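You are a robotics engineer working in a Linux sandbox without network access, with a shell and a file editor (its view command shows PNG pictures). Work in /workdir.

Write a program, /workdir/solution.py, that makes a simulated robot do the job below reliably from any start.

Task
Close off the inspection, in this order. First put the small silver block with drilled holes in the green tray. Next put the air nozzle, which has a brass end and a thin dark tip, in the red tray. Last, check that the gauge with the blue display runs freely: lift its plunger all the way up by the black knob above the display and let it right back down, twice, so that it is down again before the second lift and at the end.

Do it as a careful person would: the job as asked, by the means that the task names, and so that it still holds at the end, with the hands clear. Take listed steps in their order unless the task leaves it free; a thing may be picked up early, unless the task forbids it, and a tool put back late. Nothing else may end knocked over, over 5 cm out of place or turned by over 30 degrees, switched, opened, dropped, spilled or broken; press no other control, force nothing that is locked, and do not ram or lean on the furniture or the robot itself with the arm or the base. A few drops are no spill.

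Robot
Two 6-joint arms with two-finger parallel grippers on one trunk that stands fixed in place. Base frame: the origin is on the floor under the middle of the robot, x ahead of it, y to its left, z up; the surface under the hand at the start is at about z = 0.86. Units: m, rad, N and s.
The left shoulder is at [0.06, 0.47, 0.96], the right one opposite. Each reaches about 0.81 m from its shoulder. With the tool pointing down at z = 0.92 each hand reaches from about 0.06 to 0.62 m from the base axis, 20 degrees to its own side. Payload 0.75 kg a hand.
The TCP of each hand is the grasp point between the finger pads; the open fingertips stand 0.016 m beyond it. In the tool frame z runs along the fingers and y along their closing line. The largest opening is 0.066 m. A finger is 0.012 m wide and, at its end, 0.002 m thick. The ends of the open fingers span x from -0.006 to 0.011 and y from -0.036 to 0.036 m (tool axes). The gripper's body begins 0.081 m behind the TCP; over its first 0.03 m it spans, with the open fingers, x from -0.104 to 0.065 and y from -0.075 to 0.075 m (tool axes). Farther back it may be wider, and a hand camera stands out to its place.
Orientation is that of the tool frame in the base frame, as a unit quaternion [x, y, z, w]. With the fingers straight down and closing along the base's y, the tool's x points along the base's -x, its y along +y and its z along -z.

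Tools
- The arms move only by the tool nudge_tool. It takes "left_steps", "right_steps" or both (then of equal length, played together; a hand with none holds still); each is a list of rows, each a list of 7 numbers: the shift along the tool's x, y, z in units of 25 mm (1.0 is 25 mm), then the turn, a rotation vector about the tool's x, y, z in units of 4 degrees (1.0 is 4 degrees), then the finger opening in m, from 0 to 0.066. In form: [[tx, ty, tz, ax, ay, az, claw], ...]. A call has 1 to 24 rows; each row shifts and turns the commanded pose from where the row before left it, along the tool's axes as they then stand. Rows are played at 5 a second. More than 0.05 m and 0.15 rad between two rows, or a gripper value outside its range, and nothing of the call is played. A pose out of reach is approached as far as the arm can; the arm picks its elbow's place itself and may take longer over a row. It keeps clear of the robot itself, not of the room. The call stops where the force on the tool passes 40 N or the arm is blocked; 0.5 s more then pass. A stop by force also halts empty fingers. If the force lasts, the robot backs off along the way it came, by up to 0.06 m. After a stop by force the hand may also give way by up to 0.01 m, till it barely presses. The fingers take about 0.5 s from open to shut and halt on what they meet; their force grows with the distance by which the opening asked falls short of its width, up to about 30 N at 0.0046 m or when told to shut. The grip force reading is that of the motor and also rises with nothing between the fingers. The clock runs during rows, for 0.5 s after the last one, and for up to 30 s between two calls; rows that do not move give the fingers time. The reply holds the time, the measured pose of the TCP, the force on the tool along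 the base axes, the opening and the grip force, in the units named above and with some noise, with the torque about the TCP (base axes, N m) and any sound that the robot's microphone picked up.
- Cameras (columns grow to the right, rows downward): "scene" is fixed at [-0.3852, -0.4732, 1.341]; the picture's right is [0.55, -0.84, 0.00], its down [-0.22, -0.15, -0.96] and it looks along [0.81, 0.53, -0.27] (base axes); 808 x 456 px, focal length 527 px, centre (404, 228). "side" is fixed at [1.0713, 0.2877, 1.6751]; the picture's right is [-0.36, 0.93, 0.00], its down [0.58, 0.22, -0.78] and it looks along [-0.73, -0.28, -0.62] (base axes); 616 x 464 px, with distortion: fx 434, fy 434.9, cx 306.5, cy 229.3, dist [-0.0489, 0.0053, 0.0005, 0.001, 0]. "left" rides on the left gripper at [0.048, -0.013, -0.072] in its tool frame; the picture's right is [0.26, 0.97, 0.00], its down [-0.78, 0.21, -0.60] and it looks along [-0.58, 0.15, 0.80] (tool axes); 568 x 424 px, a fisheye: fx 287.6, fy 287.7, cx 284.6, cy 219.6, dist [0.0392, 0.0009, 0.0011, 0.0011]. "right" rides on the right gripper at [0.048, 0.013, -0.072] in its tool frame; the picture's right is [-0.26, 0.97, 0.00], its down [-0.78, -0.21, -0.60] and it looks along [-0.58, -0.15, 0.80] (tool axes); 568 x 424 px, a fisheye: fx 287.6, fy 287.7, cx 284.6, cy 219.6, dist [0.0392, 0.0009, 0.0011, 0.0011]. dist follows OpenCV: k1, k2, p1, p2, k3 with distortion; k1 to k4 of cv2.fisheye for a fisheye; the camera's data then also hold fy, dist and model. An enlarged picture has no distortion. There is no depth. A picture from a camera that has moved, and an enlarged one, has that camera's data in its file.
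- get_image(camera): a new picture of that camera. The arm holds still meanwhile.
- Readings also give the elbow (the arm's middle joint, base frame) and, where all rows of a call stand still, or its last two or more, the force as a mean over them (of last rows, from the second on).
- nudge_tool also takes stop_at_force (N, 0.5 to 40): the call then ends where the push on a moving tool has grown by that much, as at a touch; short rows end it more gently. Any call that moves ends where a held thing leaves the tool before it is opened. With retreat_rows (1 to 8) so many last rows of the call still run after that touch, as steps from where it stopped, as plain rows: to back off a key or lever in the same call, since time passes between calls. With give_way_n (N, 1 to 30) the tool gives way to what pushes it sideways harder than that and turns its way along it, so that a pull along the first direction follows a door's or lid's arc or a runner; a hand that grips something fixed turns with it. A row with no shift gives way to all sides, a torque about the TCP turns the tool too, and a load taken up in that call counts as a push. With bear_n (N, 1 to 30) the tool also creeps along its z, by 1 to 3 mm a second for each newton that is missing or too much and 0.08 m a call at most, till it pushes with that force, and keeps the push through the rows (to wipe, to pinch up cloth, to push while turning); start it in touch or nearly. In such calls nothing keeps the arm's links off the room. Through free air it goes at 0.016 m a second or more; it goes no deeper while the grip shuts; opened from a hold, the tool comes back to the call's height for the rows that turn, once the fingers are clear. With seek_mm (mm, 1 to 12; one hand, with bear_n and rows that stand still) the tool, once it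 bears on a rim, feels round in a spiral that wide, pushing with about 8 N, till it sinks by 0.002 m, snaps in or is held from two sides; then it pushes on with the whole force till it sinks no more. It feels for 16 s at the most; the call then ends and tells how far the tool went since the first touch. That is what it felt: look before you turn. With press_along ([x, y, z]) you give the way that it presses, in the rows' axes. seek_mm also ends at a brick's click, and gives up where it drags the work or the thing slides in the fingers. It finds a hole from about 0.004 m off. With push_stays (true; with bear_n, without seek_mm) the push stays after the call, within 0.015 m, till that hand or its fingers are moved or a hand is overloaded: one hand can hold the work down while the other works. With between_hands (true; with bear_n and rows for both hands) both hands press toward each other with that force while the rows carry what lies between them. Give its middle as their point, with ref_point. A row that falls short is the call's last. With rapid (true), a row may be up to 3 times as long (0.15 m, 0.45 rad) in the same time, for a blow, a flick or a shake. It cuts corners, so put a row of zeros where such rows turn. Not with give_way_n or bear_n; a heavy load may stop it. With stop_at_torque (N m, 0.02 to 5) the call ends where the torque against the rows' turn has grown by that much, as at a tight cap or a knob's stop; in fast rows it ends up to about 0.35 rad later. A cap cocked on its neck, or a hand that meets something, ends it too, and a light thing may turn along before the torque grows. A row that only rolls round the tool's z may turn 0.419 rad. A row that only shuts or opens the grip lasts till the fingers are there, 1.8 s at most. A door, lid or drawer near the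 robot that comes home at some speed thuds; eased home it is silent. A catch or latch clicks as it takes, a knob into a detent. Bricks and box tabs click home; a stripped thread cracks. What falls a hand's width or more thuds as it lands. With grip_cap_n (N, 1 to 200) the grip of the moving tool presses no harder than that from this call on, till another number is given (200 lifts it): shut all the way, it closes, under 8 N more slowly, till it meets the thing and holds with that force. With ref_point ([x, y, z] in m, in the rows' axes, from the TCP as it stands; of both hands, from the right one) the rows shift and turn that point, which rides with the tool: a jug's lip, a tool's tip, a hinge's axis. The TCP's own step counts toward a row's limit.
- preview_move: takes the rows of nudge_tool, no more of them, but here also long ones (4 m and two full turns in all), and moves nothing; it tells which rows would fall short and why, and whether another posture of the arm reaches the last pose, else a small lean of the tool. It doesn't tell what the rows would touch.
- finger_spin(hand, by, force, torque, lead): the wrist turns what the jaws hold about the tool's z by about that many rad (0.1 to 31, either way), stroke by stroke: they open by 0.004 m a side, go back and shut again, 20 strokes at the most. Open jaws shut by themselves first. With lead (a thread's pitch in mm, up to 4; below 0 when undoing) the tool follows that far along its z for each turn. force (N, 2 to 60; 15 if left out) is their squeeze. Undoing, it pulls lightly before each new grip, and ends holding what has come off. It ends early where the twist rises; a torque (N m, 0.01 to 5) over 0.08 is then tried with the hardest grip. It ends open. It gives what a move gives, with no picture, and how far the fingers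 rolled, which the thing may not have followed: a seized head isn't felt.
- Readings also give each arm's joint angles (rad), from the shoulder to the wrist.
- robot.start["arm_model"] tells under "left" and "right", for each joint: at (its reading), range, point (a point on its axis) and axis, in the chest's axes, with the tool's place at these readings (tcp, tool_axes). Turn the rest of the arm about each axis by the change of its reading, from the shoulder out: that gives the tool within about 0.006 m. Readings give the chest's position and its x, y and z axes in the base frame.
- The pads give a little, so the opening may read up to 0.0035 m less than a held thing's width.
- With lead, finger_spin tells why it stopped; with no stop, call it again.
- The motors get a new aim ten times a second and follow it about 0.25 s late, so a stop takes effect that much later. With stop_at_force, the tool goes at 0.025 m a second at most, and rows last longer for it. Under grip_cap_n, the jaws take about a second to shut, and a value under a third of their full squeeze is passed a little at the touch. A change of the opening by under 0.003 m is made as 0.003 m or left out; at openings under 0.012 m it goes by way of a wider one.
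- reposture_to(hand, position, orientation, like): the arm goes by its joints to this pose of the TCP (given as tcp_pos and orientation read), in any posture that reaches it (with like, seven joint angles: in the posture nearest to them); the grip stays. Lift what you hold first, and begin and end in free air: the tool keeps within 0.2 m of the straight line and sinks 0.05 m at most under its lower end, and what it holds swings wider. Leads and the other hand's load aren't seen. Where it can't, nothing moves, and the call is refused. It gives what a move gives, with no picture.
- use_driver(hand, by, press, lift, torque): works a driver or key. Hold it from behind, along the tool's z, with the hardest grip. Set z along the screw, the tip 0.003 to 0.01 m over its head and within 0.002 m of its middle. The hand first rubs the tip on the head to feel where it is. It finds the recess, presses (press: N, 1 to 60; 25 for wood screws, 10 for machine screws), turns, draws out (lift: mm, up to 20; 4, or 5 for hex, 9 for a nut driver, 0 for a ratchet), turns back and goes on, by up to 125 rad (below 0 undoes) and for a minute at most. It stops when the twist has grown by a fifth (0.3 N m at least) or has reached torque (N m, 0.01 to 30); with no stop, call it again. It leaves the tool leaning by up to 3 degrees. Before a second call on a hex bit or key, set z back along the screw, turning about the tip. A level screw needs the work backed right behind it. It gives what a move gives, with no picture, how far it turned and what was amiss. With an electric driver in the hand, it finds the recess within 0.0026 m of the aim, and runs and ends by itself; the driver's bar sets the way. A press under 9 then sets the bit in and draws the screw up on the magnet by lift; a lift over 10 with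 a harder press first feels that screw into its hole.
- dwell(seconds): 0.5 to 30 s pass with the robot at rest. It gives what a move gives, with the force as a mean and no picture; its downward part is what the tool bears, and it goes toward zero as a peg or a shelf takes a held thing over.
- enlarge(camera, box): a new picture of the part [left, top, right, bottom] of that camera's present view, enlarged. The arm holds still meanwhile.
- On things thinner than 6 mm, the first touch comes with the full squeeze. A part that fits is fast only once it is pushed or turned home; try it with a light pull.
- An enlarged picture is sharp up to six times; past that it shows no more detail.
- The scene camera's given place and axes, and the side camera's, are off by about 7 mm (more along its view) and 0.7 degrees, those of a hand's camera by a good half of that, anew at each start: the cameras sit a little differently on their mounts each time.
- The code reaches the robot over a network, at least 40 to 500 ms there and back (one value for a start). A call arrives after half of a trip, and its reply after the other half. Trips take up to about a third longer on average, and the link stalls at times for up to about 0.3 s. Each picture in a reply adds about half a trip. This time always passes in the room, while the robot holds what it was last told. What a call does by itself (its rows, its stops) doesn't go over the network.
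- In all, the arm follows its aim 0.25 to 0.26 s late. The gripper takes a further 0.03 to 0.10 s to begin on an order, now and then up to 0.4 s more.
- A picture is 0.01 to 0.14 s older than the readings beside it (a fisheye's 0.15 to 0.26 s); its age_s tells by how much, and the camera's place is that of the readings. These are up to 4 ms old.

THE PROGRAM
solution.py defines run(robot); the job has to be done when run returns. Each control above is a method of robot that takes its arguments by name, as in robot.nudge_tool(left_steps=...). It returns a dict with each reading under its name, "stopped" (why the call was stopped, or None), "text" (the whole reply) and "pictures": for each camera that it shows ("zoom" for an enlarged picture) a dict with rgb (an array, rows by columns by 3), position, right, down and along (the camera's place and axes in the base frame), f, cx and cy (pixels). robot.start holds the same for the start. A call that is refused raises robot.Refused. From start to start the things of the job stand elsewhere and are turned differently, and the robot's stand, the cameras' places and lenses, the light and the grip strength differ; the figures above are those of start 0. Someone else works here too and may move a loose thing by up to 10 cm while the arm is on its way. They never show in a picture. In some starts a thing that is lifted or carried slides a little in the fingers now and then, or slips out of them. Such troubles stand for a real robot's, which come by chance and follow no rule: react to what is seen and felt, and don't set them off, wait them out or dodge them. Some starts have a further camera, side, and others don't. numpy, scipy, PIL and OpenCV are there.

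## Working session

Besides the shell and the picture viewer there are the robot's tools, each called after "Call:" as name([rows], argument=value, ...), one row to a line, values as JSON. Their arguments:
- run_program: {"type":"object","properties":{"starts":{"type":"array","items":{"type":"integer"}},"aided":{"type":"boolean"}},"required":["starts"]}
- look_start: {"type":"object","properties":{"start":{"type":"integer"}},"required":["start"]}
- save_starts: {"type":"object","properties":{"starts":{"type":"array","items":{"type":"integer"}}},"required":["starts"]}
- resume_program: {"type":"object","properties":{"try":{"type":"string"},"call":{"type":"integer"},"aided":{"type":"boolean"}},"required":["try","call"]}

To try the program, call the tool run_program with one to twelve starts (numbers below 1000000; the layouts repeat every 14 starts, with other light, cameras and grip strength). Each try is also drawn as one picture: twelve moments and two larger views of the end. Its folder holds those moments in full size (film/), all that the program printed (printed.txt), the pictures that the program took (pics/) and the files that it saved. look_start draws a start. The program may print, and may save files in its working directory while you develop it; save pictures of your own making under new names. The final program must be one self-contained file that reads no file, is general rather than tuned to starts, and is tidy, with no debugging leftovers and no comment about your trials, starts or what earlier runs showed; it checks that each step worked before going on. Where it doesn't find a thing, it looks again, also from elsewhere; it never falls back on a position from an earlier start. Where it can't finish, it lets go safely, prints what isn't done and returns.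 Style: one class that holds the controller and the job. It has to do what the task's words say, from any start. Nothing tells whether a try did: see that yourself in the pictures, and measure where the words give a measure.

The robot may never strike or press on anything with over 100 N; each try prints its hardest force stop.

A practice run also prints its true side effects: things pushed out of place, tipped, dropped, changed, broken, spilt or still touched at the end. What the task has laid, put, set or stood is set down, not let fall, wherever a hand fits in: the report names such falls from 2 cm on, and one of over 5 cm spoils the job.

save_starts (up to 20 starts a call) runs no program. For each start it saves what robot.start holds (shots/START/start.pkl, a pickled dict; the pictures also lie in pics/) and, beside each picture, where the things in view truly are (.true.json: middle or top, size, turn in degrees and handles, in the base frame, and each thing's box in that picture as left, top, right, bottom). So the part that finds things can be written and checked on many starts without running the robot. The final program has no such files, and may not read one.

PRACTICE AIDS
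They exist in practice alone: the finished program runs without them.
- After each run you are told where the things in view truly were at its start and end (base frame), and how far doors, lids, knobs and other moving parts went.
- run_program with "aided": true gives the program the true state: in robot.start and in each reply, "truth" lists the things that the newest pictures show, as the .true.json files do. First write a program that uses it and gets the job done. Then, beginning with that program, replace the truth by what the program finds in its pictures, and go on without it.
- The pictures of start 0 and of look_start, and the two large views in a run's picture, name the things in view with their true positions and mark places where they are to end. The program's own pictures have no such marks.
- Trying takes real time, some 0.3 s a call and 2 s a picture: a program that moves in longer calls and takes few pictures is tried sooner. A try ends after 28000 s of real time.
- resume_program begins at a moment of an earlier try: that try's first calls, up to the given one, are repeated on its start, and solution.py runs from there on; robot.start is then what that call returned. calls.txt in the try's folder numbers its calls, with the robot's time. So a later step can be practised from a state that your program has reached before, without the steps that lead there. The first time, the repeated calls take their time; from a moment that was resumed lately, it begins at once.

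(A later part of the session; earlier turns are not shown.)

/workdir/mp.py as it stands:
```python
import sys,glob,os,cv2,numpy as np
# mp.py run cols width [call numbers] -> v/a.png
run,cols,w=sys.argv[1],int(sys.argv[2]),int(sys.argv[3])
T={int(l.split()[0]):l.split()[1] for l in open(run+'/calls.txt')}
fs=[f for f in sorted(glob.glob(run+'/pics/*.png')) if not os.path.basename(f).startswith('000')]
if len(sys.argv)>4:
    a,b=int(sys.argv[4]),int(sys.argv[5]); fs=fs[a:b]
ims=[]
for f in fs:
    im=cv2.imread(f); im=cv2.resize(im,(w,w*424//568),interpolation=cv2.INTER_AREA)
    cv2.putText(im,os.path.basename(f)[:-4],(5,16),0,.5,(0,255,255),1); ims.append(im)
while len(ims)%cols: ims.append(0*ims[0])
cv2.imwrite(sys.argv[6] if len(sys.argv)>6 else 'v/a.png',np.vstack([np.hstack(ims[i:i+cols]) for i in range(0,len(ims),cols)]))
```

Call:
run_program(starts=[400,401,402,403,404,405,406])

```text
start 400: the program ran to its end; ended at 237 s after 193 calls; force stops 0; side effects: none; picture: runs/020_start400/film.png
truly, at the start (base frame, m): drilled aluminium block middle [0.347, -0.072, 0.866], turned -164.0 degrees; green pass tray middle [0.289, -0.248, 0.875], turned 20.0 degrees; brass air nozzle middle [0.285, 0.013, 0.867], turned 131.0 degrees; red reject tray middle [0.365, 0.165, 0.875], turned -179.0 degrees; gauge plunger middle [0.7, -0.19, 0.985], slid to -0.0 (shut 0.0, open 0.04); parts scale tare button middle [0.514, -0.415, 0.879], slid to -0.0 (shut 0.0, open 0.002); scorched ring middle [0.51, 0.36, 0.863], turned -90.0 degrees; blue rag middle [0.549, -0.544, 0.863], its own corners [[0.49, -0.495, 0.861], [0.489, -0.5, 0.863], [0.491, -0.501, 0.865], [0.494, -0.496, 0.866]], 27% lying open; socket screw middle [0.485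, 0.279, 0.865], turned -102.0 degrees; scorched ring middle [0.56, 0.348, 0.863], turned -90.0 degrees; parts scale middle [0.6, -0.36, 0.869], turned -90.0 degrees; socket screw middle [0.572, 0.298, 0.865], turned -21.0 degrees; socket screw middle [0.537, 0.254, 0.865], turned -66.0 degrees; spring clip middle [0.532, 0.698, 0.866], turned 88.0 degrees; push-in fitting middle [0.67, 0.49, 0.91], turned -90.0 degrees; insulating tape middle [0.52, -0.21, 0.869], turned -90.0 degrees
truly, at the end (base frame, m): drilled aluminium block middle [0.29, -0.252, 0.87], turned -118.0 degrees; green pass tray middle [0.291, -0.253, 0.875], turned 20.0 degrees; brass air nozzle middle [0.361, 0.167, 0.871], turned 139.0 degrees; red reject tray middle [0.362, 0.16, 0.875], turned -179.0 degrees; gauge plunger middle [0.7, -0.19, 0.985], slid to -0.0 (shut 0.0, open 0.04); parts scale tare button middle [0.514, -0.415, 0.879], slid to -0.0 (shut 0.0, open 0.002); scorched ring middle [0.51, 0.36, 0.863], turned -90.0 degrees; socket screw middle [0.485, 0.279, 0.865], turned -102.0 degrees; blue rag middle [0.549, -0.544, 0.863], its own corners [[0.49, -0.495, 0.861], [0.489, -0.5, 0.863], [0.491, -0.501, 0.865], [0.494, -0.496, 0.866]], 27% lying open; scorched ring middle [0.56, 0.348, 0.863], turned -90.0 degrees; socket screw middle [0.572, 0.298, 0.865], turned -21.0 degrees; socket screw middle [0.537, 0.254, 0.865], turned -66.0 degrees; parts scale middle [0.6, -0.36, 0.869], turned -90.0 degrees
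truly, parts that move: gauge plunger slides from 0 (shut) to 40 (open) mm: -0 at the start, -0 to 40 on the way, -0 at the end; parts scale tare button slides from 0 (shut) to 2 (open) mm: -0 at the start, -0 to -0 on the way, -0 at the end; throttle knob turns from -90 (shut) to 90 (open) degrees: 90 at the start, 90 to 90 on the way, 90 at the end; test cylinder rod slides from 0 (shut) to 60 (open) mm: 0 at the start, 0 to 0 on the way, 0 at the end; hand valve lever turns from -20 (shut) to 20 (open) degrees: -20 at the start, -20 to -20 on the way, -20 at the end
The inspection is closed off.

start 401: the program ran to its end; ended at 333 s after 234 calls; force stops 1, the hardest at 40 N; side effects: none; picture: runs/020_start401/film.png
truly, at the start (base frame, m): drilled aluminium block middle [0.299, -0.174, 0.866], turned -123.0 degrees; green pass tray middle [0.353, -0.341, 0.875], turned -156.0 degrees; brass air nozzle middle [0.38, -0.169, 0.867], turned -134.0 degrees; red reject tray middle [0.359, 0.092, 0.875], turned -156.0 degrees; gauge plunger middle [0.7, -0.24, 0.985], slid to -0.0 (shut 0.0, open 0.04); parts scale tare button middle [0.514, -0.465, 0.879], slid to -0.0 (shut 0.0, open 0.002); scorched ring middle [0.51, 0.31, 0.863], turned -90.0 degrees; spring clip middle [0.515, 0.646, 0.866], turned -85.0 degrees; blue rag middle [0.549, -0.594, 0.863], its own corners [[0.49, -0.545, 0.861], [0.489, -0.55, 0.863], [0.491, -0.551, 0.865], [0.494, -0.546, 0.866]], 27% lying open; spring clip middle [0.532, 0.648, 0.866], turned 88.0 degrees; parts scale middle [0.6, -0.41, 0.869], turned -90.0 degrees; insulating tape middle [0.52, -0.26, 0.869], turned -90.0 degrees; socket screw middle [0.485, 0.229, 0.865], turned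 -102.0 degrees; spring clip middle [0.55, 0.65, 0.866], turned -92.0 degrees; spring clip middle [0.514, 0.695, 0.866], turned 91.0 degrees; scorched ring middle [0.56, 0.298, 0.863], turned -90.0 degrees
truly, at the end (base frame, m): drilled aluminium block middle [0.354, -0.34, 0.87], turned -114.0 degrees; green pass tray middle [0.354, -0.341, 0.875], turned -157.0 degrees; brass air nozzle middle [0.361, 0.094, 0.871], turned -19.0 degrees; red reject tray middle [0.359, 0.094, 0.875], turned -157.0 degrees; gauge plunger middle [0.7, -0.24, 0.985], slid to -0.0 (shut 0.0, open 0.04); parts scale tare button middle [0.514, -0.465, 0.879], slid to -0.0 (shut 0.0, open 0.002); scorched ring middle [0.51, 0.31, 0.863], turned -90.0 degrees; blue rag middle [0.549, -0.594, 0.863], its own corners [[0.49, -0.545, 0.861], [0.489, -0.55, 0.863], [0.491, -0.551, 0.865], [0.494, -0.546, 0.866]], 27% lying open; spring clip middle [0.515, 0.646, 0.866], turned -85.0 degrees; spring clip middle [0.532, 0.648, 0.866], turned 88.0 degrees; socket screw middle [0.485, 0.229, 0.865], turned -102.0 degrees; parts scale middle [0.6, -0.41, 0.869], turned -90.0 degrees; insulating tape middle [0.52, -0.26, 0.869], turned -90.0 degrees; scorched ring middle [0.56, 0.298, 0.863], turned -90.0 degrees; spring clip middle [0.55, 0.65, 0.866], turned -92.0 degrees; spring clip middle [0.514, 0.695, 0.866], turned 91.0 degrees
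truly, parts that move: gauge plunger slides from 0 (shut) to 40 (open) mm: -0 at the start, -0 to 40 on the way, -0 at the end; parts scale tare button slides from 0 (shut) to 2 (open) mm: -0 at the start, -0 to -0 on the way, -0 at the end; throttle knob turns from -90 (shut) to 90 (open) degrees: 90 at the start, 90 to 90 on the way, 90 at the end; test cylinder rod slides from 0 (shut) to 60 (open) mm: 0 at the start, 0 to 0 on the way, 0 at the end; hand valve lever turns from -20 (shut) to 20 (open) degrees: -20 at the start, -20 to -20 on the way, -20 at the end
The inspection is closed off.

start 402: the program ran to its end; ended at 325 s after 239 calls; force stops 0; side effects: none; picture: runs/020_start402/film.png
truly, at the start (base frame, m): drilled aluminium block middle [0.246, -0.236, 0.866], turned -71.0 degrees; green pass tray middle [0.368, -0.453, 0.875], turned -131.0 degrees; brass air nozzle middle [0.406, -0.143, 0.867], turned -30.0 degrees; red reject tray middle [0.332, 0.091, 0.875], turned -165.0 degrees; gauge plunger middle [0.7, -0.29, 0.985], slid to -0.0 (shut 0.0, open 0.04); parts scale tare button middle [0.514, -0.515, 0.879], slid to -0.0 (shut 0.0, open 0.002); spring clip middle [0.515, 0.596, 0.866], turned -85.0 degrees; spring clip middle [0.532, 0.598, 0.866], turned 88.0 degrees; insulating tape middle [0.52, -0.31, 0.869], turned -90.0 degrees; spring clip middle [0.514, 0.645, 0.866], turned 91.0 degrees; spring clip middle [0.55, 0.6, 0.866], turned -92.0 degrees; yellow clip tray middle [0.55, 0.62, 0.875], turned -90.0 degrees; spring clip middle [0.532, 0.645, 0.866], turned -89.0 degrees; parts scale middle [0.6, -0.46, 0.869], turned -90.0 degrees; spring clip middle [0.568, 0.598, 0.866], turned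 -87.0 degrees; scorched ring middle [0.51, 0.26, 0.863], turned -90.0 degrees
truly, at the end (base frame, m): drilled aluminium block middle [0.357, -0.458, 0.87], turned -88.0 degrees; green pass tray middle [0.36, -0.456, 0.875], turned -131.0 degrees; brass air nozzle middle [0.335, 0.094, 0.871], turned -28.0 degrees; red reject tray middle [0.334, 0.096, 0.875], turned -165.0 degrees; gauge plunger middle [0.7, -0.29, 0.985], slid to -0.0 (shut 0.0, open 0.04); parts scale tare button middle [0.514, -0.515, 0.879], slid to -0.0 (shut 0.0, open 0.002); spring clip middle [0.515, 0.596, 0.866], turned -85.0 degrees; spring clip middle [0.532, 0.598, 0.866], turned 88.0 degrees; insulating tape middle [0.52, -0.31, 0.869], turned -90.0 degrees; spring clip middle [0.514, 0.645, 0.866], turned 91.0 degrees; spring clip middle [0.55, 0.6, 0.866], turned -92.0 degrees; yellow clip tray middle [0.55, 0.62, 0.875], turned -90.0 degrees; parts scale middle [0.6, -0.46, 0.869], turned -90.0 degrees; spring clip middle [0.568, 0.598, 0.866], turned -87.0 degrees; scorched ring middle [0.51, 0.26, 0.863], turned -90.0 degrees; blue rag middle [0.549, -0.644, 0.863], its own corners [[0.49, -0.595, 0.861], [0.489, -0.6, 0.863], [0.491, -0.601, 0.865], [0.494, -0.596, 0.866]], 27% lying open
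truly, parts that move: gauge plunger slides from 0 (shut) to 40 (open) mm: -0 at the start, -0 to 40 on the way, -0 at the end; parts scale tare button slides from 0 (shut) to 2 (open) mm: -0 at the start, -0 to -0 on the way, -0 at the end; throttle knob turns from -90 (shut) to 90 (open) degrees: 90 at the start, 90 to 90 on the way, 90 at the end; hand valve lever turns from -20 (shut) to 20 (open) degrees: -20 at the start, -20 to -20 on the way, -20 at the end; test cylinder rod slides from 0 (shut) to 60 (open) mm: 0 at the start, 0 to 0 on the way, 0 at the end
The inspection is closed off.

start 403: the program ran to its end; ended at 326 s after 228 calls; force stops 0; side effects: none; picture: runs/020_start403/film.png
truly, at the start (base frame, m): drilled aluminium block middle [0.224, -0.177, 0.866], turned 129.0 degrees; green pass tray middle [0.383, -0.269, 0.875], turned 119.0 degrees; brass air nozzle middle [0.394, -0.099, 0.867], turned -15.0 degrees; red reject tray middle [0.394, 0.162, 0.875], turned 32.0 degrees; gauge plunger middle [0.7, -0.19, 0.985], slid to -0.0 (shut 0.0, open 0.04); parts scale tare button middle [0.514, -0.415, 0.879], slid to -0.0 (shut 0.0, open 0.002); scorched ring middle [0.51, 0.36, 0.863], turned -90.0 degrees; blue rag middle [0.549, -0.544, 0.863], its own corners [[0.49, -0.495, 0.861], [0.489, -0.5, 0.863], [0.491, -0.501, 0.865], [0.494, -0.496, 0.866]], 27% lying open; socket screw middle [0.485, 0.279, 0.865], turned -102.0 degrees; scorched ring middle [0.56, 0.348, 0.863], turned -90.0 degrees; parts scale middle [0.6, -0.36, 0.869], turned -90.0 degrees; socket screw middle [0.572, 0.298, 0.865], turned -21.0 degrees; socket screw middle [0.537, 0.254, 0.865], turned -66.0 degrees; push-in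 fitting middle [0.67, 0.49, 0.91], turned -90.0 degrees; insulating tape middle [0.52, -0.21, 0.869], turned -90.0 degrees
truly, at the end (base frame, m): drilled aluminium block middle [0.381, -0.271, 0.87], turned 162.0 degrees; green pass tray middle [0.383, -0.27, 0.875], turned 119.0 degrees; brass air nozzle middle [0.394, 0.166, 0.871], turned 77.0 degrees; red reject tray middle [0.396, 0.161, 0.875], turned 32.0 degrees; gauge plunger middle [0.7, -0.19, 0.985], slid to -0.0 (shut 0.0, open 0.04); parts scale tare button middle [0.514, -0.415, 0.879], slid to -0.0 (shut 0.0, open 0.002); scorched ring middle [0.51, 0.36, 0.863], turned -90.0 degrees; socket screw middle [0.485, 0.279, 0.865], turned -102.0 degrees; blue rag middle [0.549, -0.544, 0.863], its own corners [[0.49, -0.495, 0.861], [0.489, -0.5, 0.863], [0.491, -0.501, 0.865], [0.494, -0.496, 0.866]], 27% lying open; scorched ring middle [0.56, 0.348, 0.863], turned -90.0 degrees; socket screw middle [0.537, 0.254, 0.865], turned -66.0 degrees; socket screw middle [0.572, 0.298, 0.865], turned -21.0 degrees; parts scale middle [0.6, -0.36, 0.869], turned -90.0 degrees
truly, parts that move: gauge plunger slides from 0 (shut) to 40 (open) mm: -0 at the start, -0 to 40 on the way, -0 at the end; parts scale tare button slides from 0 (shut) to 2 (open) mm: -0 at the start, -0 to -0 on the way, -0 at the end; throttle knob turns from -90 (shut) to 90 (open) degrees: 90 at the start, 90 to 90 on the way, 90 at the end; test cylinder rod slides from 0 (shut) to 60 (open) mm: 0 at the start, 0 to 0 on the way, 0 at the end; hand valve lever turns from -20 (shut) to 20 (open) degrees: -20 at the start, -20 to -20 on the way, -20 at the end
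The inspection is closed off.

start 404: the program ran to its end; ended at 261 s after 172 calls; force stops 0; side effects: none; picture: runs/020_start404/film.png
truly, at the start (base frame, m): drilled aluminium block middle [0.421, -0.207, 0.866], turned 166.0 degrees; green pass tray middle [0.331, -0.346, 0.875], turned -103.0 degrees; brass air nozzle middle [0.381, -0.144, 0.867], turned 3.0 degrees; red reject tray middle [0.309, 0.051, 0.875], turned 58.0 degrees; gauge plunger middle [0.7, -0.24, 0.985], slid to -0.0 (shut 0.0, open 0.04); parts scale tare button middle [0.514, -0.465, 0.879], slid to -0.0 (shut 0.0, open 0.002); scorched ring middle [0.51, 0.31, 0.863], turned -90.0 degrees; spring clip middle [0.515, 0.646, 0.866], turned -85.0 degrees; blue rag middle [0.549, -0.594, 0.863], its own corners [[0.49, -0.545, 0.861], [0.489, -0.55, 0.863], [0.491, -0.551, 0.865], [0.494, -0.546, 0.866]], 27% lying open; spring clip middle [0.532, 0.648, 0.866], turned 88.0 degrees; insulating tape middle [0.52, -0.26, 0.869], turned -90.0 degrees; parts scale middle [0.6, -0.41, 0.869], turned -90.0 degrees; socket screw middle [0.485, 0.229, 0.865], turned -102.0 degrees; spring clip middle [0.55, 0.65, 0.866], turned -92.0 degrees; spring clip middle [0.514, 0.695, 0.866], turned 91.0 degrees; scorched ring middle [0.56, 0.298, 0.863], turned -90.0 degrees
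truly, at the end (base frame, m): drilled aluminium block middle [0.326, -0.344, 0.87], turned -146.0 degrees; green pass tray middle [0.323, -0.342, 0.875], turned -102.0 degrees; brass air nozzle middle [0.313, 0.052, 0.871], turned 102.0 degrees; red reject tray middle [0.309, 0.05, 0.875], turned 58.0 degrees; gauge plunger middle [0.7, -0.24, 0.985], slid to -0.0 (shut 0.0, open 0.04); parts scale tare button middle [0.514, -0.465, 0.879], slid to -0.0 (shut 0.0, open 0.002); scorched ring middle [0.51, 0.31, 0.863], turned -90.0 degrees; spring clip middle [0.515, 0.646, 0.866], turned -85.0 degrees; spring clip middle [0.532, 0.648, 0.866], turned 88.0 degrees; blue rag middle [0.549, -0.594, 0.863], its own corners [[0.49, -0.545, 0.861], [0.489, -0.55, 0.863], [0.491, -0.551, 0.865], [0.494, -0.546, 0.866]], 27% lying open; socket screw middle [0.485, 0.229, 0.865], turned -102.0 degrees; spring clip middle [0.55, 0.65, 0.866], turned -92.0 degrees; spring clip middle [0.514, 0.695, 0.866], turned 91.0 degrees; scorched ring middle [0.56, 0.298, 0.863], turned -90.0 degrees; yellow clip tray middle [0.55, 0.67, 0.875], turned -90.0 degrees; spring clip middle [0.568, 0.648, 0.866], turned -87.0 degrees
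truly, parts that move: gauge plunger slides from 0 (shut) to 40 (open) mm: -0 at the start, -0 to 40 on the way, -0 at the end; parts scale tare button slides from 0 (shut) to 2 (open) mm: -0 at the start, -0 to -0 on the way, -0 at the end; throttle knob turns from -90 (shut) to 90 (open) degrees: 90 at the start, 90 to 90 on the way, 90 at the end; test cylinder rod slides from 0 (shut) to 60 (open) mm: 0 at the start, 0 to 0 on the way, 0 at the end; hand valve lever turns from -20 (shut) to 20 (open) degrees: -20 at the start, -20 to -20 on the way, -20 at the end
The inspection is closed off.

start 405: the program ran to its end; ended at 294 s after 196 calls; force stops 1, the hardest at 40 N; side effects: none; picture: runs/020_start405/film.png
truly, at the start (base frame, m): drilled aluminium block middle [0.247, 0.03, 0.866], turned 137.0 degrees; green pass tray middle [0.298, -0.279, 0.875], turned -14.0 degrees; brass air nozzle middle [0.306, -0.07, 0.867], turned -40.0 degrees; red reject tray middle [0.343, 0.185, 0.875], turned 28.0 degrees; gauge plunger middle [0.7, -0.19, 0.985], slid to -0.0 (shut 0.0, open 0.04); parts scale tare button middle [0.514, -0.415, 0.879], slid to -0.0 (shut 0.0, open 0.002); scorched ring middle [0.51, 0.36, 0.863], turned -90.0 degrees; blue rag middle [0.549, -0.544, 0.863], its own corners [[0.49, -0.495, 0.861], [0.489, -0.5, 0.863], [0.491, -0.501, 0.865], [0.494, -0.496, 0.866]], 27% lying open; socket screw middle [0.485, 0.279, 0.865], turned -102.0 degrees; scorched ring middle [0.56, 0.348, 0.863], turned -90.0 degrees; parts scale middle [0.6, -0.36, 0.869], turned -90.0 degrees; socket screw middle [0.572, 0.298, 0.865], turned -21.0 degrees; socket screw middle [0.537, 0.254, 0.865], turned -66.0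 degrees; spring clip middle [0.532, 0.698, 0.866], turned 88.0 degrees; push-in fitting middle [0.67, 0.49, 0.91], turned -90.0 degrees; insulating tape middle [0.52, -0.21, 0.869], turned -90.0 degrees
truly, at the end (base frame, m): drilled aluminium block middle [0.298, -0.281, 0.87], turned 122.0 degrees; green pass tray middle [0.298, -0.279, 0.875], turned -14.0 degrees; brass air nozzle middle [0.345, 0.188, 0.871], turned -14.0 degrees; red reject tray middle [0.339, 0.182, 0.875], turned 29.0 degrees; gauge plunger middle [0.7, -0.19, 0.985], slid to -0.0 (shut 0.0, open 0.04); parts scale tare button middle [0.514, -0.415, 0.879], slid to -0.0 (shut 0.0, open 0.002); scorched ring middle [0.51, 0.36, 0.863], turned -90.0 degrees; blue rag middle [0.549, -0.544, 0.863], its own corners [[0.49, -0.495, 0.861], [0.489, -0.5, 0.863], [0.491, -0.501, 0.865], [0.494, -0.496, 0.866]], 27% lying open; socket screw middle [0.485, 0.279, 0.865], turned -102.0 degrees; scorched ring middle [0.56, 0.348, 0.863], turned -90.0 degrees; parts scale middle [0.6, -0.36, 0.869], turned -90.0 degrees; socket screw middle [0.537, 0.254, 0.865], turned -66.0 degrees; socket screw middle [0.572, 0.298, 0.865], turned -21.0 degrees; insulating tape middle [0.52, -0.21, 0.869], turned -90.0 degrees
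truly, parts that move: gauge plunger slides from 0 (shut) to 40 (open) mm: -0 at the start, -0 to 40 on the way, -0 at the end; parts scale tare button slides from 0 (shut) to 2 (open) mm: -0 at the start, -0 to -0 on the way, -0 at the end; throttle knob turns from -90 (shut) to 90 (open) degrees: 90 at the start, 90 to 90 on the way, 90 at the end; test cylinder rod slides from 0 (shut) to 60 (open) mm: 0 at the start, 0 to 0 on the way, 0 at the end; hand valve lever turns from -20 (shut) to 20 (open) degrees: -20 at the start, -20 to -20 on the way, -20 at the end
The inspection is closed off.

start 406: the program ran to its end; ended at 350 s after 246 calls; force stops 1, the hardest at 40 N; side effects: none; picture: runs/020_start406/film.png
truly, at the start (base frame, m): drilled aluminium block middle [0.297, -0.226, 0.866], turned 103.0 degrees; green pass tray middle [0.419, -0.267, 0.875], turned 178.0 degrees; brass air nozzle middle [0.337, -0.122, 0.867], turned 92.0 degrees; red reject tray middle [0.34, 0.121, 0.875], turned 24.0 degrees; gauge plunger middle [0.7, -0.19, 0.985], slid to -0.0 (shut 0.0, open 0.04); parts scale tare button middle [0.514, -0.415, 0.879], slid to -0.0 (shut 0.0, open 0.002); scorched ring middle [0.51, 0.36, 0.863], turned -90.0 degrees; blue rag middle [0.549, -0.544, 0.863], its own corners [[0.49, -0.495, 0.861], [0.489, -0.5, 0.863], [0.491, -0.501, 0.865], [0.494, -0.496, 0.866]], 27% lying open; socket screw middle [0.485, 0.279, 0.865], turned -102.0 degrees; scorched ring middle [0.56, 0.348, 0.863], turned -90.0 degrees; parts scale middle [0.6, -0.36, 0.869], turned -90.0 degrees; socket screw middle [0.572, 0.298, 0.865], turned -21.0 degrees; socket screw middle [0.537, 0.254, 0.865], turned -66.0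 degrees; spring clip middle [0.532, 0.698, 0.866], turned 88.0 degrees; push-in fitting middle [0.67, 0.49, 0.91], turned -90.0 degrees; insulating tape middle [0.52, -0.21, 0.869], turned -90.0 degrees
truly, at the end (base frame, m): drilled aluminium block middle [0.415, -0.266, 0.87], turned 41.0 degrees; green pass tray middle [0.415, -0.264, 0.875], turned 177.0 degrees; brass air nozzle middle [0.34, 0.123, 0.871], turned -19.0 degrees; red reject tray middle [0.338, 0.123, 0.875], turned 24.0 degrees; gauge plunger middle [0.7, -0.19, 0.985], slid to -0.0 (shut 0.0, open 0.04); parts scale tare button middle [0.514, -0.415, 0.879], slid to -0.0 (shut 0.0, open 0.002); scorched ring middle [0.51, 0.36, 0.863], turned -90.0 degrees; socket screw middle [0.485, 0.279, 0.865], turned -102.0 degrees; blue rag middle [0.549, -0.544, 0.863], its own corners [[0.49, -0.495, 0.861], [0.489, -0.5, 0.863], [0.491, -0.501, 0.865], [0.494, -0.496, 0.866]], 27% lying open; scorched ring middle [0.56, 0.348, 0.863], turned -90.0 degrees; parts scale middle [0.6, -0.36, 0.869], turned -90.0 degrees; socket screw middle [0.537, 0.254, 0.865], turned -66.0 degrees; socket screw middle [0.572, 0.298, 0.865], turned -21.0 degrees
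truly, parts that move: gauge plunger slides from 0 (shut) to 40 (open) mm: -0 at the start, -0 to 40 on the way, -0 at the end; parts scale tare button slides from 0 (shut) to 2 (open) mm: -0 at the start, -0 to -0 on the way, -0 at the end; throttle knob turns from -90 (shut) to 90 (open) degrees: 90 at the start, 90 to 90 on the way, 90 at the end; test cylinder rod slides from 0 (shut) to 60 (open) mm: 0 at the start, 0 to 0 on the way, 0 at the end; hand valve lever turns from -20 (shut) to 20 (open) degrees: -20 at the start, -20 to -20 on the way, -20 at the end
The inspection is closed off.
```

Call:
run_program(starts=[407,408,409,410,411,412,413])

```text
start 407: the program ran to its end; ended at 331 s after 240 calls; force stops 1, the hardest at 40 N; side effects: none; picture: runs/021_start407/film.png
truly, at the start (base frame, m): drilled aluminium block middle [0.234, -0.223, 0.866], turned 57.0 degrees; green pass tray middle [0.395, -0.328, 0.875], turned -99.0 degrees; brass air nozzle middle [0.259, -0.108, 0.867], turned 120.0 degrees; red reject tray middle [0.393, 0.161, 0.875], turned 101.0 degrees; gauge plunger middle [0.7, -0.19, 0.985], slid to -0.0 (shut 0.0, open 0.04); parts scale tare button middle [0.514, -0.415, 0.879], slid to -0.0 (shut 0.0, open 0.002); scorched ring middle [0.51, 0.36, 0.863], turned -90.0 degrees; blue rag middle [0.549, -0.544, 0.863], its own corners [[0.49, -0.495, 0.861], [0.489, -0.5, 0.863], [0.491, -0.501, 0.865], [0.494, -0.496, 0.866]], 27% lying open; socket screw middle [0.485, 0.279, 0.865], turned -102.0 degrees; scorched ring middle [0.56, 0.348, 0.863], turned -90.0 degrees; parts scale middle [0.6, -0.36, 0.869], turned -90.0 degrees; socket screw middle [0.572, 0.298, 0.865], turned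 -21.0 degrees; socket screw middle [0.537, 0.254, 0.865], turned -66.0 degrees; push-in fitting middle [0.67, 0.49, 0.91], turned -90.0 degrees; insulating tape middle [0.52, -0.21, 0.869], turned -90.0 degrees
truly, at the end (base frame, m): drilled aluminium block middle [0.396, -0.328, 0.87], turned 38.0 degrees; green pass tray middle [0.396, -0.328, 0.875], turned -99.0 degrees; brass air nozzle middle [0.396, 0.163, 0.871], turned -36.0 degrees; red reject tray middle [0.394, 0.161, 0.875], turned 101.0 degrees; gauge plunger middle [0.7, -0.19, 0.985], slid to -0.0 (shut 0.0, open 0.04); parts scale tare button middle [0.514, -0.415, 0.879], slid to -0.0 (shut 0.0, open 0.002); scorched ring middle [0.51, 0.36, 0.863], turned -90.0 degrees; socket screw middle [0.485, 0.279, 0.865], turned -102.0 degrees; blue rag middle [0.549, -0.544, 0.863], its own corners [[0.49, -0.495, 0.861], [0.489, -0.5, 0.863], [0.491, -0.501, 0.865], [0.494, -0.496, 0.866]], 27% lying open; scorched ring middle [0.56, 0.348, 0.863], turned -90.0 degrees; socket screw middle [0.537, 0.254, 0.865], turned -66.0 degrees; socket screw middle [0.572, 0.298, 0.865], turned -21.0 degrees; parts scale middle [0.6, -0.36, 0.869], turned -90.0 degrees
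truly, parts that move: gauge plunger slides from 0 (shut) to 40 (open) mm: -0 at the start, -0 to 40 on the way, -0 at the end; parts scale tare button slides from 0 (shut) to 2 (open) mm: -0 at the start, -0 to -0 on the way, -0 at the end; throttle knob turns from -90 (shut) to 90 (open) degrees: 90 at the start, 90 to 90 on the way, 90 at the end; test cylinder rod slides from 0 (shut) to 60 (open) mm: 0 at the start, 0 to 0 on the way, 0 at the end; hand valve lever turns from -20 (shut) to 20 (open) degrees: -20 at the start, -20 to -20 on the way, -20 at the end
The inspection is closed off.

start 408: the program ran to its end; ended at 313 s after 251 calls; force stops 1, the hardest at 40 N; side effects: none; picture: runs/021_start408/film.png
truly, at the start (base frame, m): drilled aluminium block middle [0.26, -0.238, 0.866], turned 123.0 degrees; green pass tray middle [0.382, -0.262, 0.875], turned -136.0 degrees; brass air nozzle middle [0.4, -0.087, 0.867], turned -148.0 degrees; red reject tray middle [0.422, 0.098, 0.875], turned -8.0 degrees; gauge plunger middle [0.7, -0.19, 0.985], slid to -0.0 (shut 0.0, open 0.04); parts scale tare button middle [0.514, -0.415, 0.879], slid to -0.0 (shut 0.0, open 0.002); scorched ring middle [0.51, 0.36, 0.863], turned -90.0 degrees; blue rag middle [0.549, -0.544, 0.863], its own corners [[0.49, -0.495, 0.861], [0.489, -0.5, 0.863], [0.491, -0.501, 0.865], [0.494, -0.496, 0.866]], 27% lying open; socket screw middle [0.485, 0.279, 0.865], turned -102.0 degrees; scorched ring middle [0.56, 0.348, 0.863], turned -90.0 degrees; parts scale middle [0.6, -0.36, 0.869], turned -90.0 degrees; socket screw middle [0.572, 0.298, 0.865], turned -21.0 degrees; socket screw middle [0.537, 0.254, 0.865], turned -66.0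 degrees; push-in fitting middle [0.67, 0.49, 0.91], turned -90.0 degrees; insulating tape middle [0.52, -0.21, 0.869], turned -90.0 degrees
truly, at the end (base frame, m): drilled aluminium block middle [0.329, -0.347, 0.875], turned 86.0 degrees; green pass tray middle [0.333, -0.342, 0.875], turned -137.0 degrees; brass air nozzle middle [0.419, 0.096, 0.871], turned -50.0 degrees; red reject tray middle [0.417, 0.097, 0.875], turned -7.0 degrees; gauge plunger middle [0.7, -0.19, 0.985], slid to -0.0 (shut 0.0, open 0.04); parts scale tare button middle [0.514, -0.415, 0.879], slid to -0.0 (shut 0.0, open 0.002); scorched ring middle [0.51, 0.36, 0.863], turned -90.0 degrees; blue rag middle [0.549, -0.544, 0.863], its own corners [[0.49, -0.495, 0.861], [0.489, -0.5, 0.863], [0.491, -0.501, 0.865], [0.494, -0.496, 0.866]], 27% lying open; socket screw middle [0.485, 0.279, 0.865], turned -102.0 degrees; scorched ring middle [0.56, 0.348, 0.863], turned -90.0 degrees; parts scale middle [0.6, -0.36, 0.869], turned -90.0 degrees; socket screw middle [0.572, 0.298, 0.865], turned -21.0 degrees; socket screw middle [0.537, 0.254, 0.865], turned -66.0 degrees
truly, parts that move: gauge plunger slides from 0 (shut) to 40 (open) mm: -0 at the start, -0 to 40 on the way, -0 at the end; parts scale tare button slides from 0 (shut) to 2 (open) mm: -0 at the start, -0 to -0 on the way, -0 at the end; throttle knob turns from -90 (shut) to 90 (open) degrees: 90 at the start, 90 to 90 on the way, 90 at the end; hand valve lever turns from -20 (shut) to 20 (open) degrees: -20 at the start, -20 to -20 on the way, -20 at the end; test cylinder rod slides from 0 (shut) to 60 (open) mm: 0 at the start, 0 to 0 on the way, 0 at the end
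The inspection is closed off.

start 409: the program ran to its end; ended at 319 s after 205 calls; force stops 0; side effects: none; picture: runs/021_start409/film.png
truly, at the start (base frame, m): drilled aluminium block middle [0.284, -0.057, 0.866], turned 169.0 degrees; green pass tray middle [0.402, -0.328, 0.875], turned 62.0 degrees; brass air nozzle middle [0.417, -0.123, 0.867], turned -124.0 degrees; red reject tray middle [0.282, 0.06, 0.875], turned -141.0 degrees; gauge plunger middle [0.7, -0.24, 0.985], slid to -0.0 (shut 0.0, open 0.04); parts scale tare button middle [0.514, -0.465, 0.879], slid to -0.0 (shut 0.0, open 0.002); scorched ring middle [0.51, 0.31, 0.863], turned -90.0 degrees; blue rag middle [0.549, -0.594, 0.863], its own corners [[0.49, -0.545, 0.861], [0.489, -0.55, 0.863], [0.491, -0.551, 0.865], [0.494, -0.546, 0.866]], 27% lying open; spring clip middle [0.532, 0.648, 0.866], turned 88.0 degrees; parts scale middle [0.6, -0.41, 0.869], turned -90.0 degrees; insulating tape middle [0.52, -0.26, 0.869], turned -90.0 degrees; socket screw middle [0.485, 0.229, 0.865], turned -102.0 degrees; spring clip middle [0.55, 0.65, 0.866], turned -92.0 degrees; scorched ring middle [0.56, 0.298, 0.863], turned -90.0 degrees; yellow clip tray middle [0.55, 0.67, 0.875], turned -90.0 degrees; spring clip middle [0.568, 0.648, 0.866], turned -87.0 degrees
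truly, at the end (base frame, m): drilled aluminium block middle [0.405, -0.33, 0.87], turned -160.0 degrees; green pass tray middle [0.404, -0.333, 0.875], turned 62.0 degrees; brass air nozzle middle [0.286, 0.059, 0.871], turned -4.0 degrees; red reject tray middle [0.282, 0.059, 0.875], turned -141.0 degrees; gauge plunger middle [0.7, -0.24, 0.985], slid to -0.0 (shut 0.0, open 0.04); parts scale tare button middle [0.514, -0.465, 0.879], slid to -0.0 (shut 0.0, open 0.002); scorched ring middle [0.51, 0.31, 0.863], turned -90.0 degrees; blue rag middle [0.549, -0.594, 0.863], its own corners [[0.49, -0.545, 0.861], [0.489, -0.55, 0.863], [0.491, -0.551, 0.865], [0.494, -0.546, 0.866]], 27% lying open; spring clip middle [0.532, 0.648, 0.866], turned 88.0 degrees; socket screw middle [0.485, 0.229, 0.865], turned -102.0 degrees; spring clip middle [0.55, 0.65, 0.866], turned -92.0 degrees; scorched ring middle [0.56, 0.298, 0.863], turned -90.0 degrees; parts scale middle [0.6, -0.41, 0.869], turned -90.0 degrees; insulating tape middle [0.52, -0.26, 0.869], turned -90.0 degrees; yellow clip tray middle [0.55, 0.67, 0.875], turned -90.0 degrees; spring clip middle [0.568, 0.648, 0.866], turned -87.0 degrees
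truly, parts that move: gauge plunger slides from 0 (shut) to 40 (open) mm: -0 at the start, -0 to 40 on the way, -0 at the end; parts scale tare button slides from 0 (shut) to 2 (open) mm: -0 at the start, -0 to -0 on the way, -0 at the end; throttle knob turns from -90 (shut) to 90 (open) degrees: 90 at the start, 90 to 90 on the way, 90 at the end; test cylinder rod slides from 0 (shut) to 60 (open) mm: 0 at the start, 0 to 0 on the way, 0 at the end; hand valve lever turns from -20 (shut) to 20 (open) degrees: -20 at the start, -20 to -20 on the way, -20 at the end
The inspection is closed off.

start 410: the program ran to its end; ended at 219 s after 160 calls; force stops 0; side effects: none; picture: runs/021_start410/film.png
truly, at the start (base frame, m): drilled aluminium block middle [0.316, -0.057, 0.866], turned 103.0 degrees; green pass tray middle [0.267, -0.28, 0.875], turned 119.0 degrees; brass air nozzle middle [0.422, -0.118, 0.867], turned 62.0 degrees; red reject tray middle [0.252, 0.076, 0.875], turned 72.0 degrees; gauge plunger middle [0.7, -0.19, 0.985], slid to -0.0 (shut 0.0, open 0.04); parts scale tare button middle [0.514, -0.415, 0.879], slid to -0.0 (shut 0.0, open 0.002); scorched ring middle [0.51, 0.36, 0.863], turned -90.0 degrees; blue rag middle [0.549, -0.544, 0.863], its own corners [[0.49, -0.495, 0.861], [0.489, -0.5, 0.863], [0.491, -0.501, 0.865], [0.494, -0.496, 0.866]], 27% lying open; socket screw middle [0.485, 0.279, 0.865], turned -102.0 degrees; scorched ring middle [0.56, 0.348, 0.863], turned -90.0 degrees; parts scale middle [0.6, -0.36, 0.869], turned -90.0 degrees; socket screw middle [0.537, 0.254, 0.865], turned -66.0 degrees; socket screw middle [0.572, 0.298, 0.865], turned -21.0 degrees; push-in fitting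 middle [0.67, 0.49, 0.91], turned -90.0 degrees; insulating tape middle [0.52, -0.21, 0.869], turned -90.0 degrees
truly, at the end (base frame, m): drilled aluminium block middle [0.268, -0.281, 0.87], turned 162.0 degrees; green pass tray middle [0.268, -0.278, 0.875], turned 119.0 degrees; brass air nozzle middle [0.252, 0.079, 0.871], turned 28.0 degrees; red reject tray middle [0.253, 0.076, 0.875], turned 72.0 degrees; gauge plunger middle [0.7, -0.19, 0.985], slid to -0.0 (shut 0.0, open 0.04); parts scale tare button middle [0.514, -0.415, 0.879], slid to -0.0 (shut 0.0, open 0.002); scorched ring middle [0.51, 0.36, 0.863], turned -90.0 degrees; socket screw middle [0.485, 0.279, 0.865], turned -102.0 degrees; blue rag middle [0.549, -0.544, 0.863], its own corners [[0.49, -0.495, 0.861], [0.489, -0.5, 0.863], [0.491, -0.501, 0.865], [0.494, -0.496, 0.866]], 27% lying open; scorched ring middle [0.56, 0.348, 0.863], turned -90.0 degrees; socket screw middle [0.537, 0.254, 0.865], turned -66.0 degrees; socket screw middle [0.572, 0.298, 0.865], turned -21.0 degrees; parts scale middle [0.6, -0.36, 0.869], turned -90.0 degrees; push-in fitting middle [0.67, 0.49, 0.91], turned -90.0 degrees
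truly, parts that move: gauge plunger slides from 0 (shut) to 40 (open) mm: -0 at the start, -0 to 40 on the way, -0 at the end; parts scale tare button slides from 0 (shut) to 2 (open) mm: -0 at the start, -0 to -0 on the way, -0 at the end; throttle knob turns from -90 (shut) to 90 (open) degrees: 90 at the start, 90 to 90 on the way, 90 at the end; test cylinder rod slides from 0 (shut) to 60 (open) mm: 0 at the start, 0 to 0 on the way, 0 at the end; hand valve lever turns from -20 (shut) to 20 (open) degrees: -20 at the start, -20 to -20 on the way, -20 at the end
The inspection is closed off.

start 411: the program ran to its end; ended at 183 s after 162 calls; force stops 0; side effects: none; picture: runs/021_start411/film.png
truly, at the start (base frame, m): drilled aluminium block middle [0.223, -0.194, 0.866], turned -179.0 degrees; green pass tray middle [0.317, -0.486, 0.875], turned 52.0 degrees; brass air nozzle middle [0.375, -0.153, 0.867], turned 12.0 degrees; red reject tray middle [0.319, 0.041, 0.875], turned 75.0 degrees; gauge plunger middle [0.7, -0.29, 0.985], slid to -0.0 (shut 0.0, open 0.04); parts scale tare button middle [0.514, -0.515, 0.879], slid to -0.0 (shut 0.0, open 0.002); spring clip middle [0.515, 0.596, 0.866], turned -85.0 degrees; spring clip middle [0.532, 0.598, 0.866], turned 88.0 degrees; insulating tape middle [0.52, -0.31, 0.869], turned -90.0 degrees; spring clip middle [0.514, 0.645, 0.866], turned 91.0 degrees; spring clip middle [0.55, 0.6, 0.866], turned -92.0 degrees; yellow clip tray middle [0.55, 0.62, 0.875], turned -90.0 degrees; spring clip middle [0.532, 0.645, 0.866], turned -89.0 degrees; parts scale middle [0.6, -0.46, 0.869], turned -90.0 degrees; scorched ring middle [0.51, 0.26, 0.863], turned -90.0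 degrees; spring clip middle [0.568, 0.598, 0.866], turned -87.0 degrees
truly, at the end (base frame, m): drilled aluminium block middle [0.313, -0.488, 0.87], turned -170.0 degrees; green pass tray middle [0.313, -0.488, 0.875], turned 52.0 degrees; brass air nozzle middle [0.322, 0.038, 0.871], turned 34.0 degrees; red reject tray middle [0.32, 0.042, 0.875], turned 75.0 degrees; gauge plunger middle [0.7, -0.29, 0.985], slid to -0.0 (shut 0.0, open 0.04); parts scale tare button middle [0.514, -0.515, 0.879], slid to -0.0 (shut 0.0, open 0.002); spring clip middle [0.515, 0.596, 0.866], turned -85.0 degrees; spring clip middle [0.532, 0.598, 0.866], turned 88.0 degrees; spring clip middle [0.514, 0.645, 0.866], turned 91.0 degrees; insulating tape middle [0.52, -0.31, 0.869], turned -90.0 degrees; spring clip middle [0.55, 0.6, 0.866], turned -92.0 degrees; yellow clip tray middle [0.55, 0.62, 0.875], turned -90.0 degrees; spring clip middle [0.532, 0.645, 0.866], turned -89.0 degrees; scorched ring middle [0.51, 0.26, 0.863], turned -90.0 degrees; spring clip middle [0.568, 0.598, 0.866], turned -87.0 degrees; parts scale middle [0.6, -0.46, 0.869], turned -90.0 degrees
truly, parts that move: gauge plunger slides from 0 (shut) to 40 (open) mm: -0 at the start, -0 to 40 on the way, -0 at the end; parts scale tare button slides from 0 (shut) to 2 (open) mm: -0 at the start, -0 to -0 on the way, -0 at the end; throttle knob turns from -90 (shut) to 90 (open) degrees: 90 at the start, 90 to 90 on the way, 90 at the end; test cylinder rod slides from 0 (shut) to 60 (open) mm: 0 at the start, 0 to 0 on the way, 0 at the end; hand valve lever turns from -20 (shut) to 20 (open) degrees: -20 at the start, -20 to -20 on the way, -20 at the end
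The inspection is closed off.

start 412: the program ran to its end; ended at 282 s after 241 calls; force stops 4, the hardest at 40 N; side effects: none; picture: runs/021_start412/film.png
truly, at the start (base frame, m): drilled aluminium block middle [0.261, -0.036, 0.866], turned -38.0 degrees; green pass tray middle [0.372, -0.288, 0.875], turned 104.0 degrees; brass air nozzle middle [0.365, -0.112, 0.867], turned -34.0 degrees; red reject tray middle [0.363, 0.18, 0.875], turned -3.0 degrees; gauge plunger middle [0.7, -0.19, 0.985], slid to -0.0 (shut 0.0, open 0.04); parts scale tare button middle [0.514, -0.415, 0.879], slid to -0.0 (shut 0.0, open 0.002); scorched ring middle [0.51, 0.36, 0.863], turned -90.0 degrees; blue rag middle [0.549, -0.544, 0.863], its own corners [[0.49, -0.495, 0.861], [0.489, -0.5, 0.863], [0.491, -0.501, 0.865], [0.494, -0.496, 0.866]], 27% lying open; socket screw middle [0.485, 0.279, 0.865], turned -102.0 degrees; scorched ring middle [0.56, 0.348, 0.863], turned -90.0 degrees; parts scale middle [0.6, -0.36, 0.869], turned -90.0 degrees; socket screw middle [0.572, 0.298, 0.865], turned -21.0 degrees; socket screw middle [0.537, 0.254, 0.865], turned -66.0 degrees; spring clip middle [0.532, 0.698, 0.866], turned 88.0 degrees; push-in fitting middle [0.67, 0.49, 0.91], turned -90.0 degrees; insulating tape middle [0.52, -0.21, 0.869], turned -90.0 degrees
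truly, at the end (base frame, m): drilled aluminium block middle [0.367, -0.293, 0.87], turned -34.0 degrees; green pass tray middle [0.364, -0.294, 0.875], turned 103.0 degrees; brass air nozzle middle [0.36, 0.182, 0.871], turned -140.0 degrees; red reject tray middle [0.36, 0.183, 0.875], turned -3.0 degrees; gauge plunger middle [0.7, -0.19, 0.985], slid to -0.0 (shut 0.0, open 0.04); parts scale tare button middle [0.514, -0.415, 0.879], slid to -0.0 (shut 0.0, open 0.002); scorched ring middle [0.51, 0.36, 0.863], turned -90.0 degrees; socket screw middle [0.485, 0.279, 0.865], turned -102.0 degrees; blue rag middle [0.549, -0.544, 0.863], its own corners [[0.49, -0.495, 0.861], [0.489, -0.5, 0.863], [0.491, -0.501, 0.865], [0.494, -0.496, 0.866]], 27% lying open; scorched ring middle [0.56, 0.348, 0.863], turned -90.0 degrees; parts scale middle [0.6, -0.36, 0.869], turned -90.0 degrees; socket screw middle [0.537, 0.254, 0.865], turned -66.0 degrees; socket screw middle [0.572, 0.298, 0.865], turned -21.0 degrees
truly, parts that move: gauge plunger slides from 0 (shut) to 40 (open) mm: -0 at the start, -0 to 40 on the way, -0 at the end; parts scale tare button slides from 0 (shut) to 2 (open) mm: -0 at the start, -0 to -0 on the way, -0 at the end; throttle knob turns from -90 (shut) to 90 (open) degrees: 90 at the start, 90 to 90 on the way, 90 at the end; test cylinder rod slides from 0 (shut) to 60 (open) mm: 0 at the start, 0 to 0 on the way, 0 at the end; hand valve lever turns from -20 (shut) to 20 (open) degrees: -20 at the start, -20 to -20 on the way, -20 at the end
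The inspection is closed off.

start 413: the program ran to its end; ended at 279 s after 229 calls; force stops 0; side effects: none; picture: runs/021_start413/film.png
truly, at the start (base frame, m): drilled aluminium block middle [0.234, -0.002, 0.866], turned 175.0 degrees; green pass tray middle [0.268, -0.342, 0.875], turned -70.0 degrees; brass air nozzle middle [0.44, -0.155, 0.867], turned 83.0 degrees; red reject tray middle [0.295, 0.143, 0.875], turned 119.0 degrees; gauge plunger middle [0.7, -0.19, 0.985], slid to -0.0 (shut 0.0, open 0.04); parts scale tare button middle [0.514, -0.415, 0.879], slid to -0.0 (shut 0.0, open 0.002); scorched ring middle [0.51, 0.36, 0.863], turned -90.0 degrees; blue rag middle [0.549, -0.544, 0.863], its own corners [[0.49, -0.495, 0.861], [0.489, -0.5, 0.863], [0.491, -0.501, 0.865], [0.494, -0.496, 0.866]], 27% lying open; socket screw middle [0.485, 0.279, 0.865], turned -102.0 degrees; scorched ring middle [0.56, 0.348, 0.863], turned -90.0 degrees; parts scale middle [0.6, -0.36, 0.869], turned -90.0 degrees; socket screw middle [0.537, 0.254, 0.865], turned -66.0 degrees; socket screw middle [0.572, 0.298, 0.865], turned -21.0 degrees; push-in fitting middle [0.67, 0.49, 0.91], turned -90.0 degrees; insulating tape middle [0.52, -0.21, 0.869], turned -90.0 degrees
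truly, at the end (base frame, m): drilled aluminium block middle [0.267, -0.345, 0.87], turned 153.0 degrees; green pass tray middle [0.267, -0.344, 0.875], turned -70.0 degrees; brass air nozzle middle [0.29, 0.154, 0.871], turned 76.0 degrees; red reject tray middle [0.286, 0.149, 0.875], turned 118.0 degrees; gauge plunger middle [0.7, -0.19, 0.985], slid to -0.0 (shut 0.0, open 0.04); parts scale tare button middle [0.514, -0.415, 0.879], slid to -0.0 (shut 0.0, open 0.002); scorched ring middle [0.51, 0.36, 0.863], turned -90.0 degrees; blue rag middle [0.549, -0.544, 0.863], its own corners [[0.49, -0.495, 0.861], [0.489, -0.5, 0.863], [0.491, -0.501, 0.865], [0.494, -0.496, 0.866]], 27% lying open; socket screw middle [0.485, 0.279, 0.865], turned -102.0 degrees; scorched ring middle [0.56, 0.348, 0.863], turned -90.0 degrees; parts scale middle [0.6, -0.36, 0.869], turned -90.0 degrees; socket screw middle [0.572, 0.298, 0.865], turned -21.0 degrees; socket screw middle [0.537, 0.254, 0.865], turned -66.0 degrees; push-in fitting middle [0.67, 0.49, 0.91], turned -90.0 degrees
truly, parts that move: gauge plunger slides from 0 (shut) to 40 (open) mm: -0 at the start, -0 to 40 on the way, -0 at the end; parts scale tare button slides from 0 (shut) to 2 (open) mm: -0 at the start, -0 to -0 on the way, -0 at the end; throttle knob turns from -90 (shut) to 90 (open) degrees: 90 at the start, 90 to 90 on the way, 90 at the end; test cylinder rod slides from 0 (shut) to 60 (open) mm: 0 at the start, 0 to 0 on the way, 0 at the end; hand valve lever turns from -20 (shut) to 20 (open) degrees: -20 at the start, -20 to -20 on the way, -20 at the end
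The inspection is closed off.
```

```bash
cd /workdir; python3 mp.py runs/021_start408 5 250 4 14 v/a.png; python3 mp.py runs/021_start409 6 200 5 17 v/b.png; python3 mp.py runs/020_start406 6 200 5 17 v/c.png; python3 - <<'EOF'
import cv2,numpy as np
b,c=cv2.imread('v/b.png'),cv2.imread('v/c.png')
cv2.imwrite('v/b.png',np.vstack([b,c]))
EOF
for r in runs/02[01]*; do echo ${r: -3} $(ls $r/pics/*.png | sed 's/.*\///; s/_right.png//; s/_left.png/L/' | grep -v '^000'); done
```

```text
400 003 007 010 014 018 024 043 061 065 070L 073L 077L 080L 084L 088L 091L 097L 117L 136L 141 145 184 223
401 003 007 010 014 018 025 044 064 068 074 108 113L 117L 120L 124L 127L 131L 134L 140L 159L 178L 182 186 189 231 270
402 003 007 010 014 018 024 045 067 071 074 080 115 120L 123L 127L 130L 134L 138L 141L 147L 168L 187L 192 195 236 275
403 003 007 010 014 018 024 045 063 067 070 076 113 118L 122L 125L 129L 132L 136L 139L 145L 164L 182L 187 190 193 229 263
404 003 007 011 014 019 025 045 065 071 091 108 112 115 119 162 205
405 003 007 010 014 018 024 044 064 068 073L 076L 080L 084L 088L 092L 095L 102L 121L 140L 144 148 151 191 229
406 003 007 010 014 018 024 028 034 054 072 076 079 085 120 125L 128L 132L 136L 139L 143L 146L 152L 172L 189L 194 197 200 242 282
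407 003 007 010 014 018 025 047 065 069 072 078 116 121L 124L 128L 131L 135L 139L 142L 148L 168L 186L 190 194 197 238 276
408 003 007 010 014 018 024 041 047 066 084 088 091 097 132 137L 140L 144L 147L 151L 155L 158L 163L 182L 202L 207 210 247 286
409 003 007 011 015 019 025 045 066 073 094 098 101 107 128 148 152 155 158 200 241
410 003 007 010 014 018 024 044 062 068 089 105 109 112 116 154 189
411 003 007 010 014 018 024 044 062 068 088 101 105 108 149 189
412 003 007 010 014 018 024 043 063 066 070 076 113 118L 121L 125L 128L 132L 136L 139L 145L 163L 182L 186 190 193 230 275
413 003 007 010 014 018 024 030 051 069 073 079 112 117L 121L 124L 128L 131L 135L 138L 144L 163L 181L 185 189 192 227 262
```

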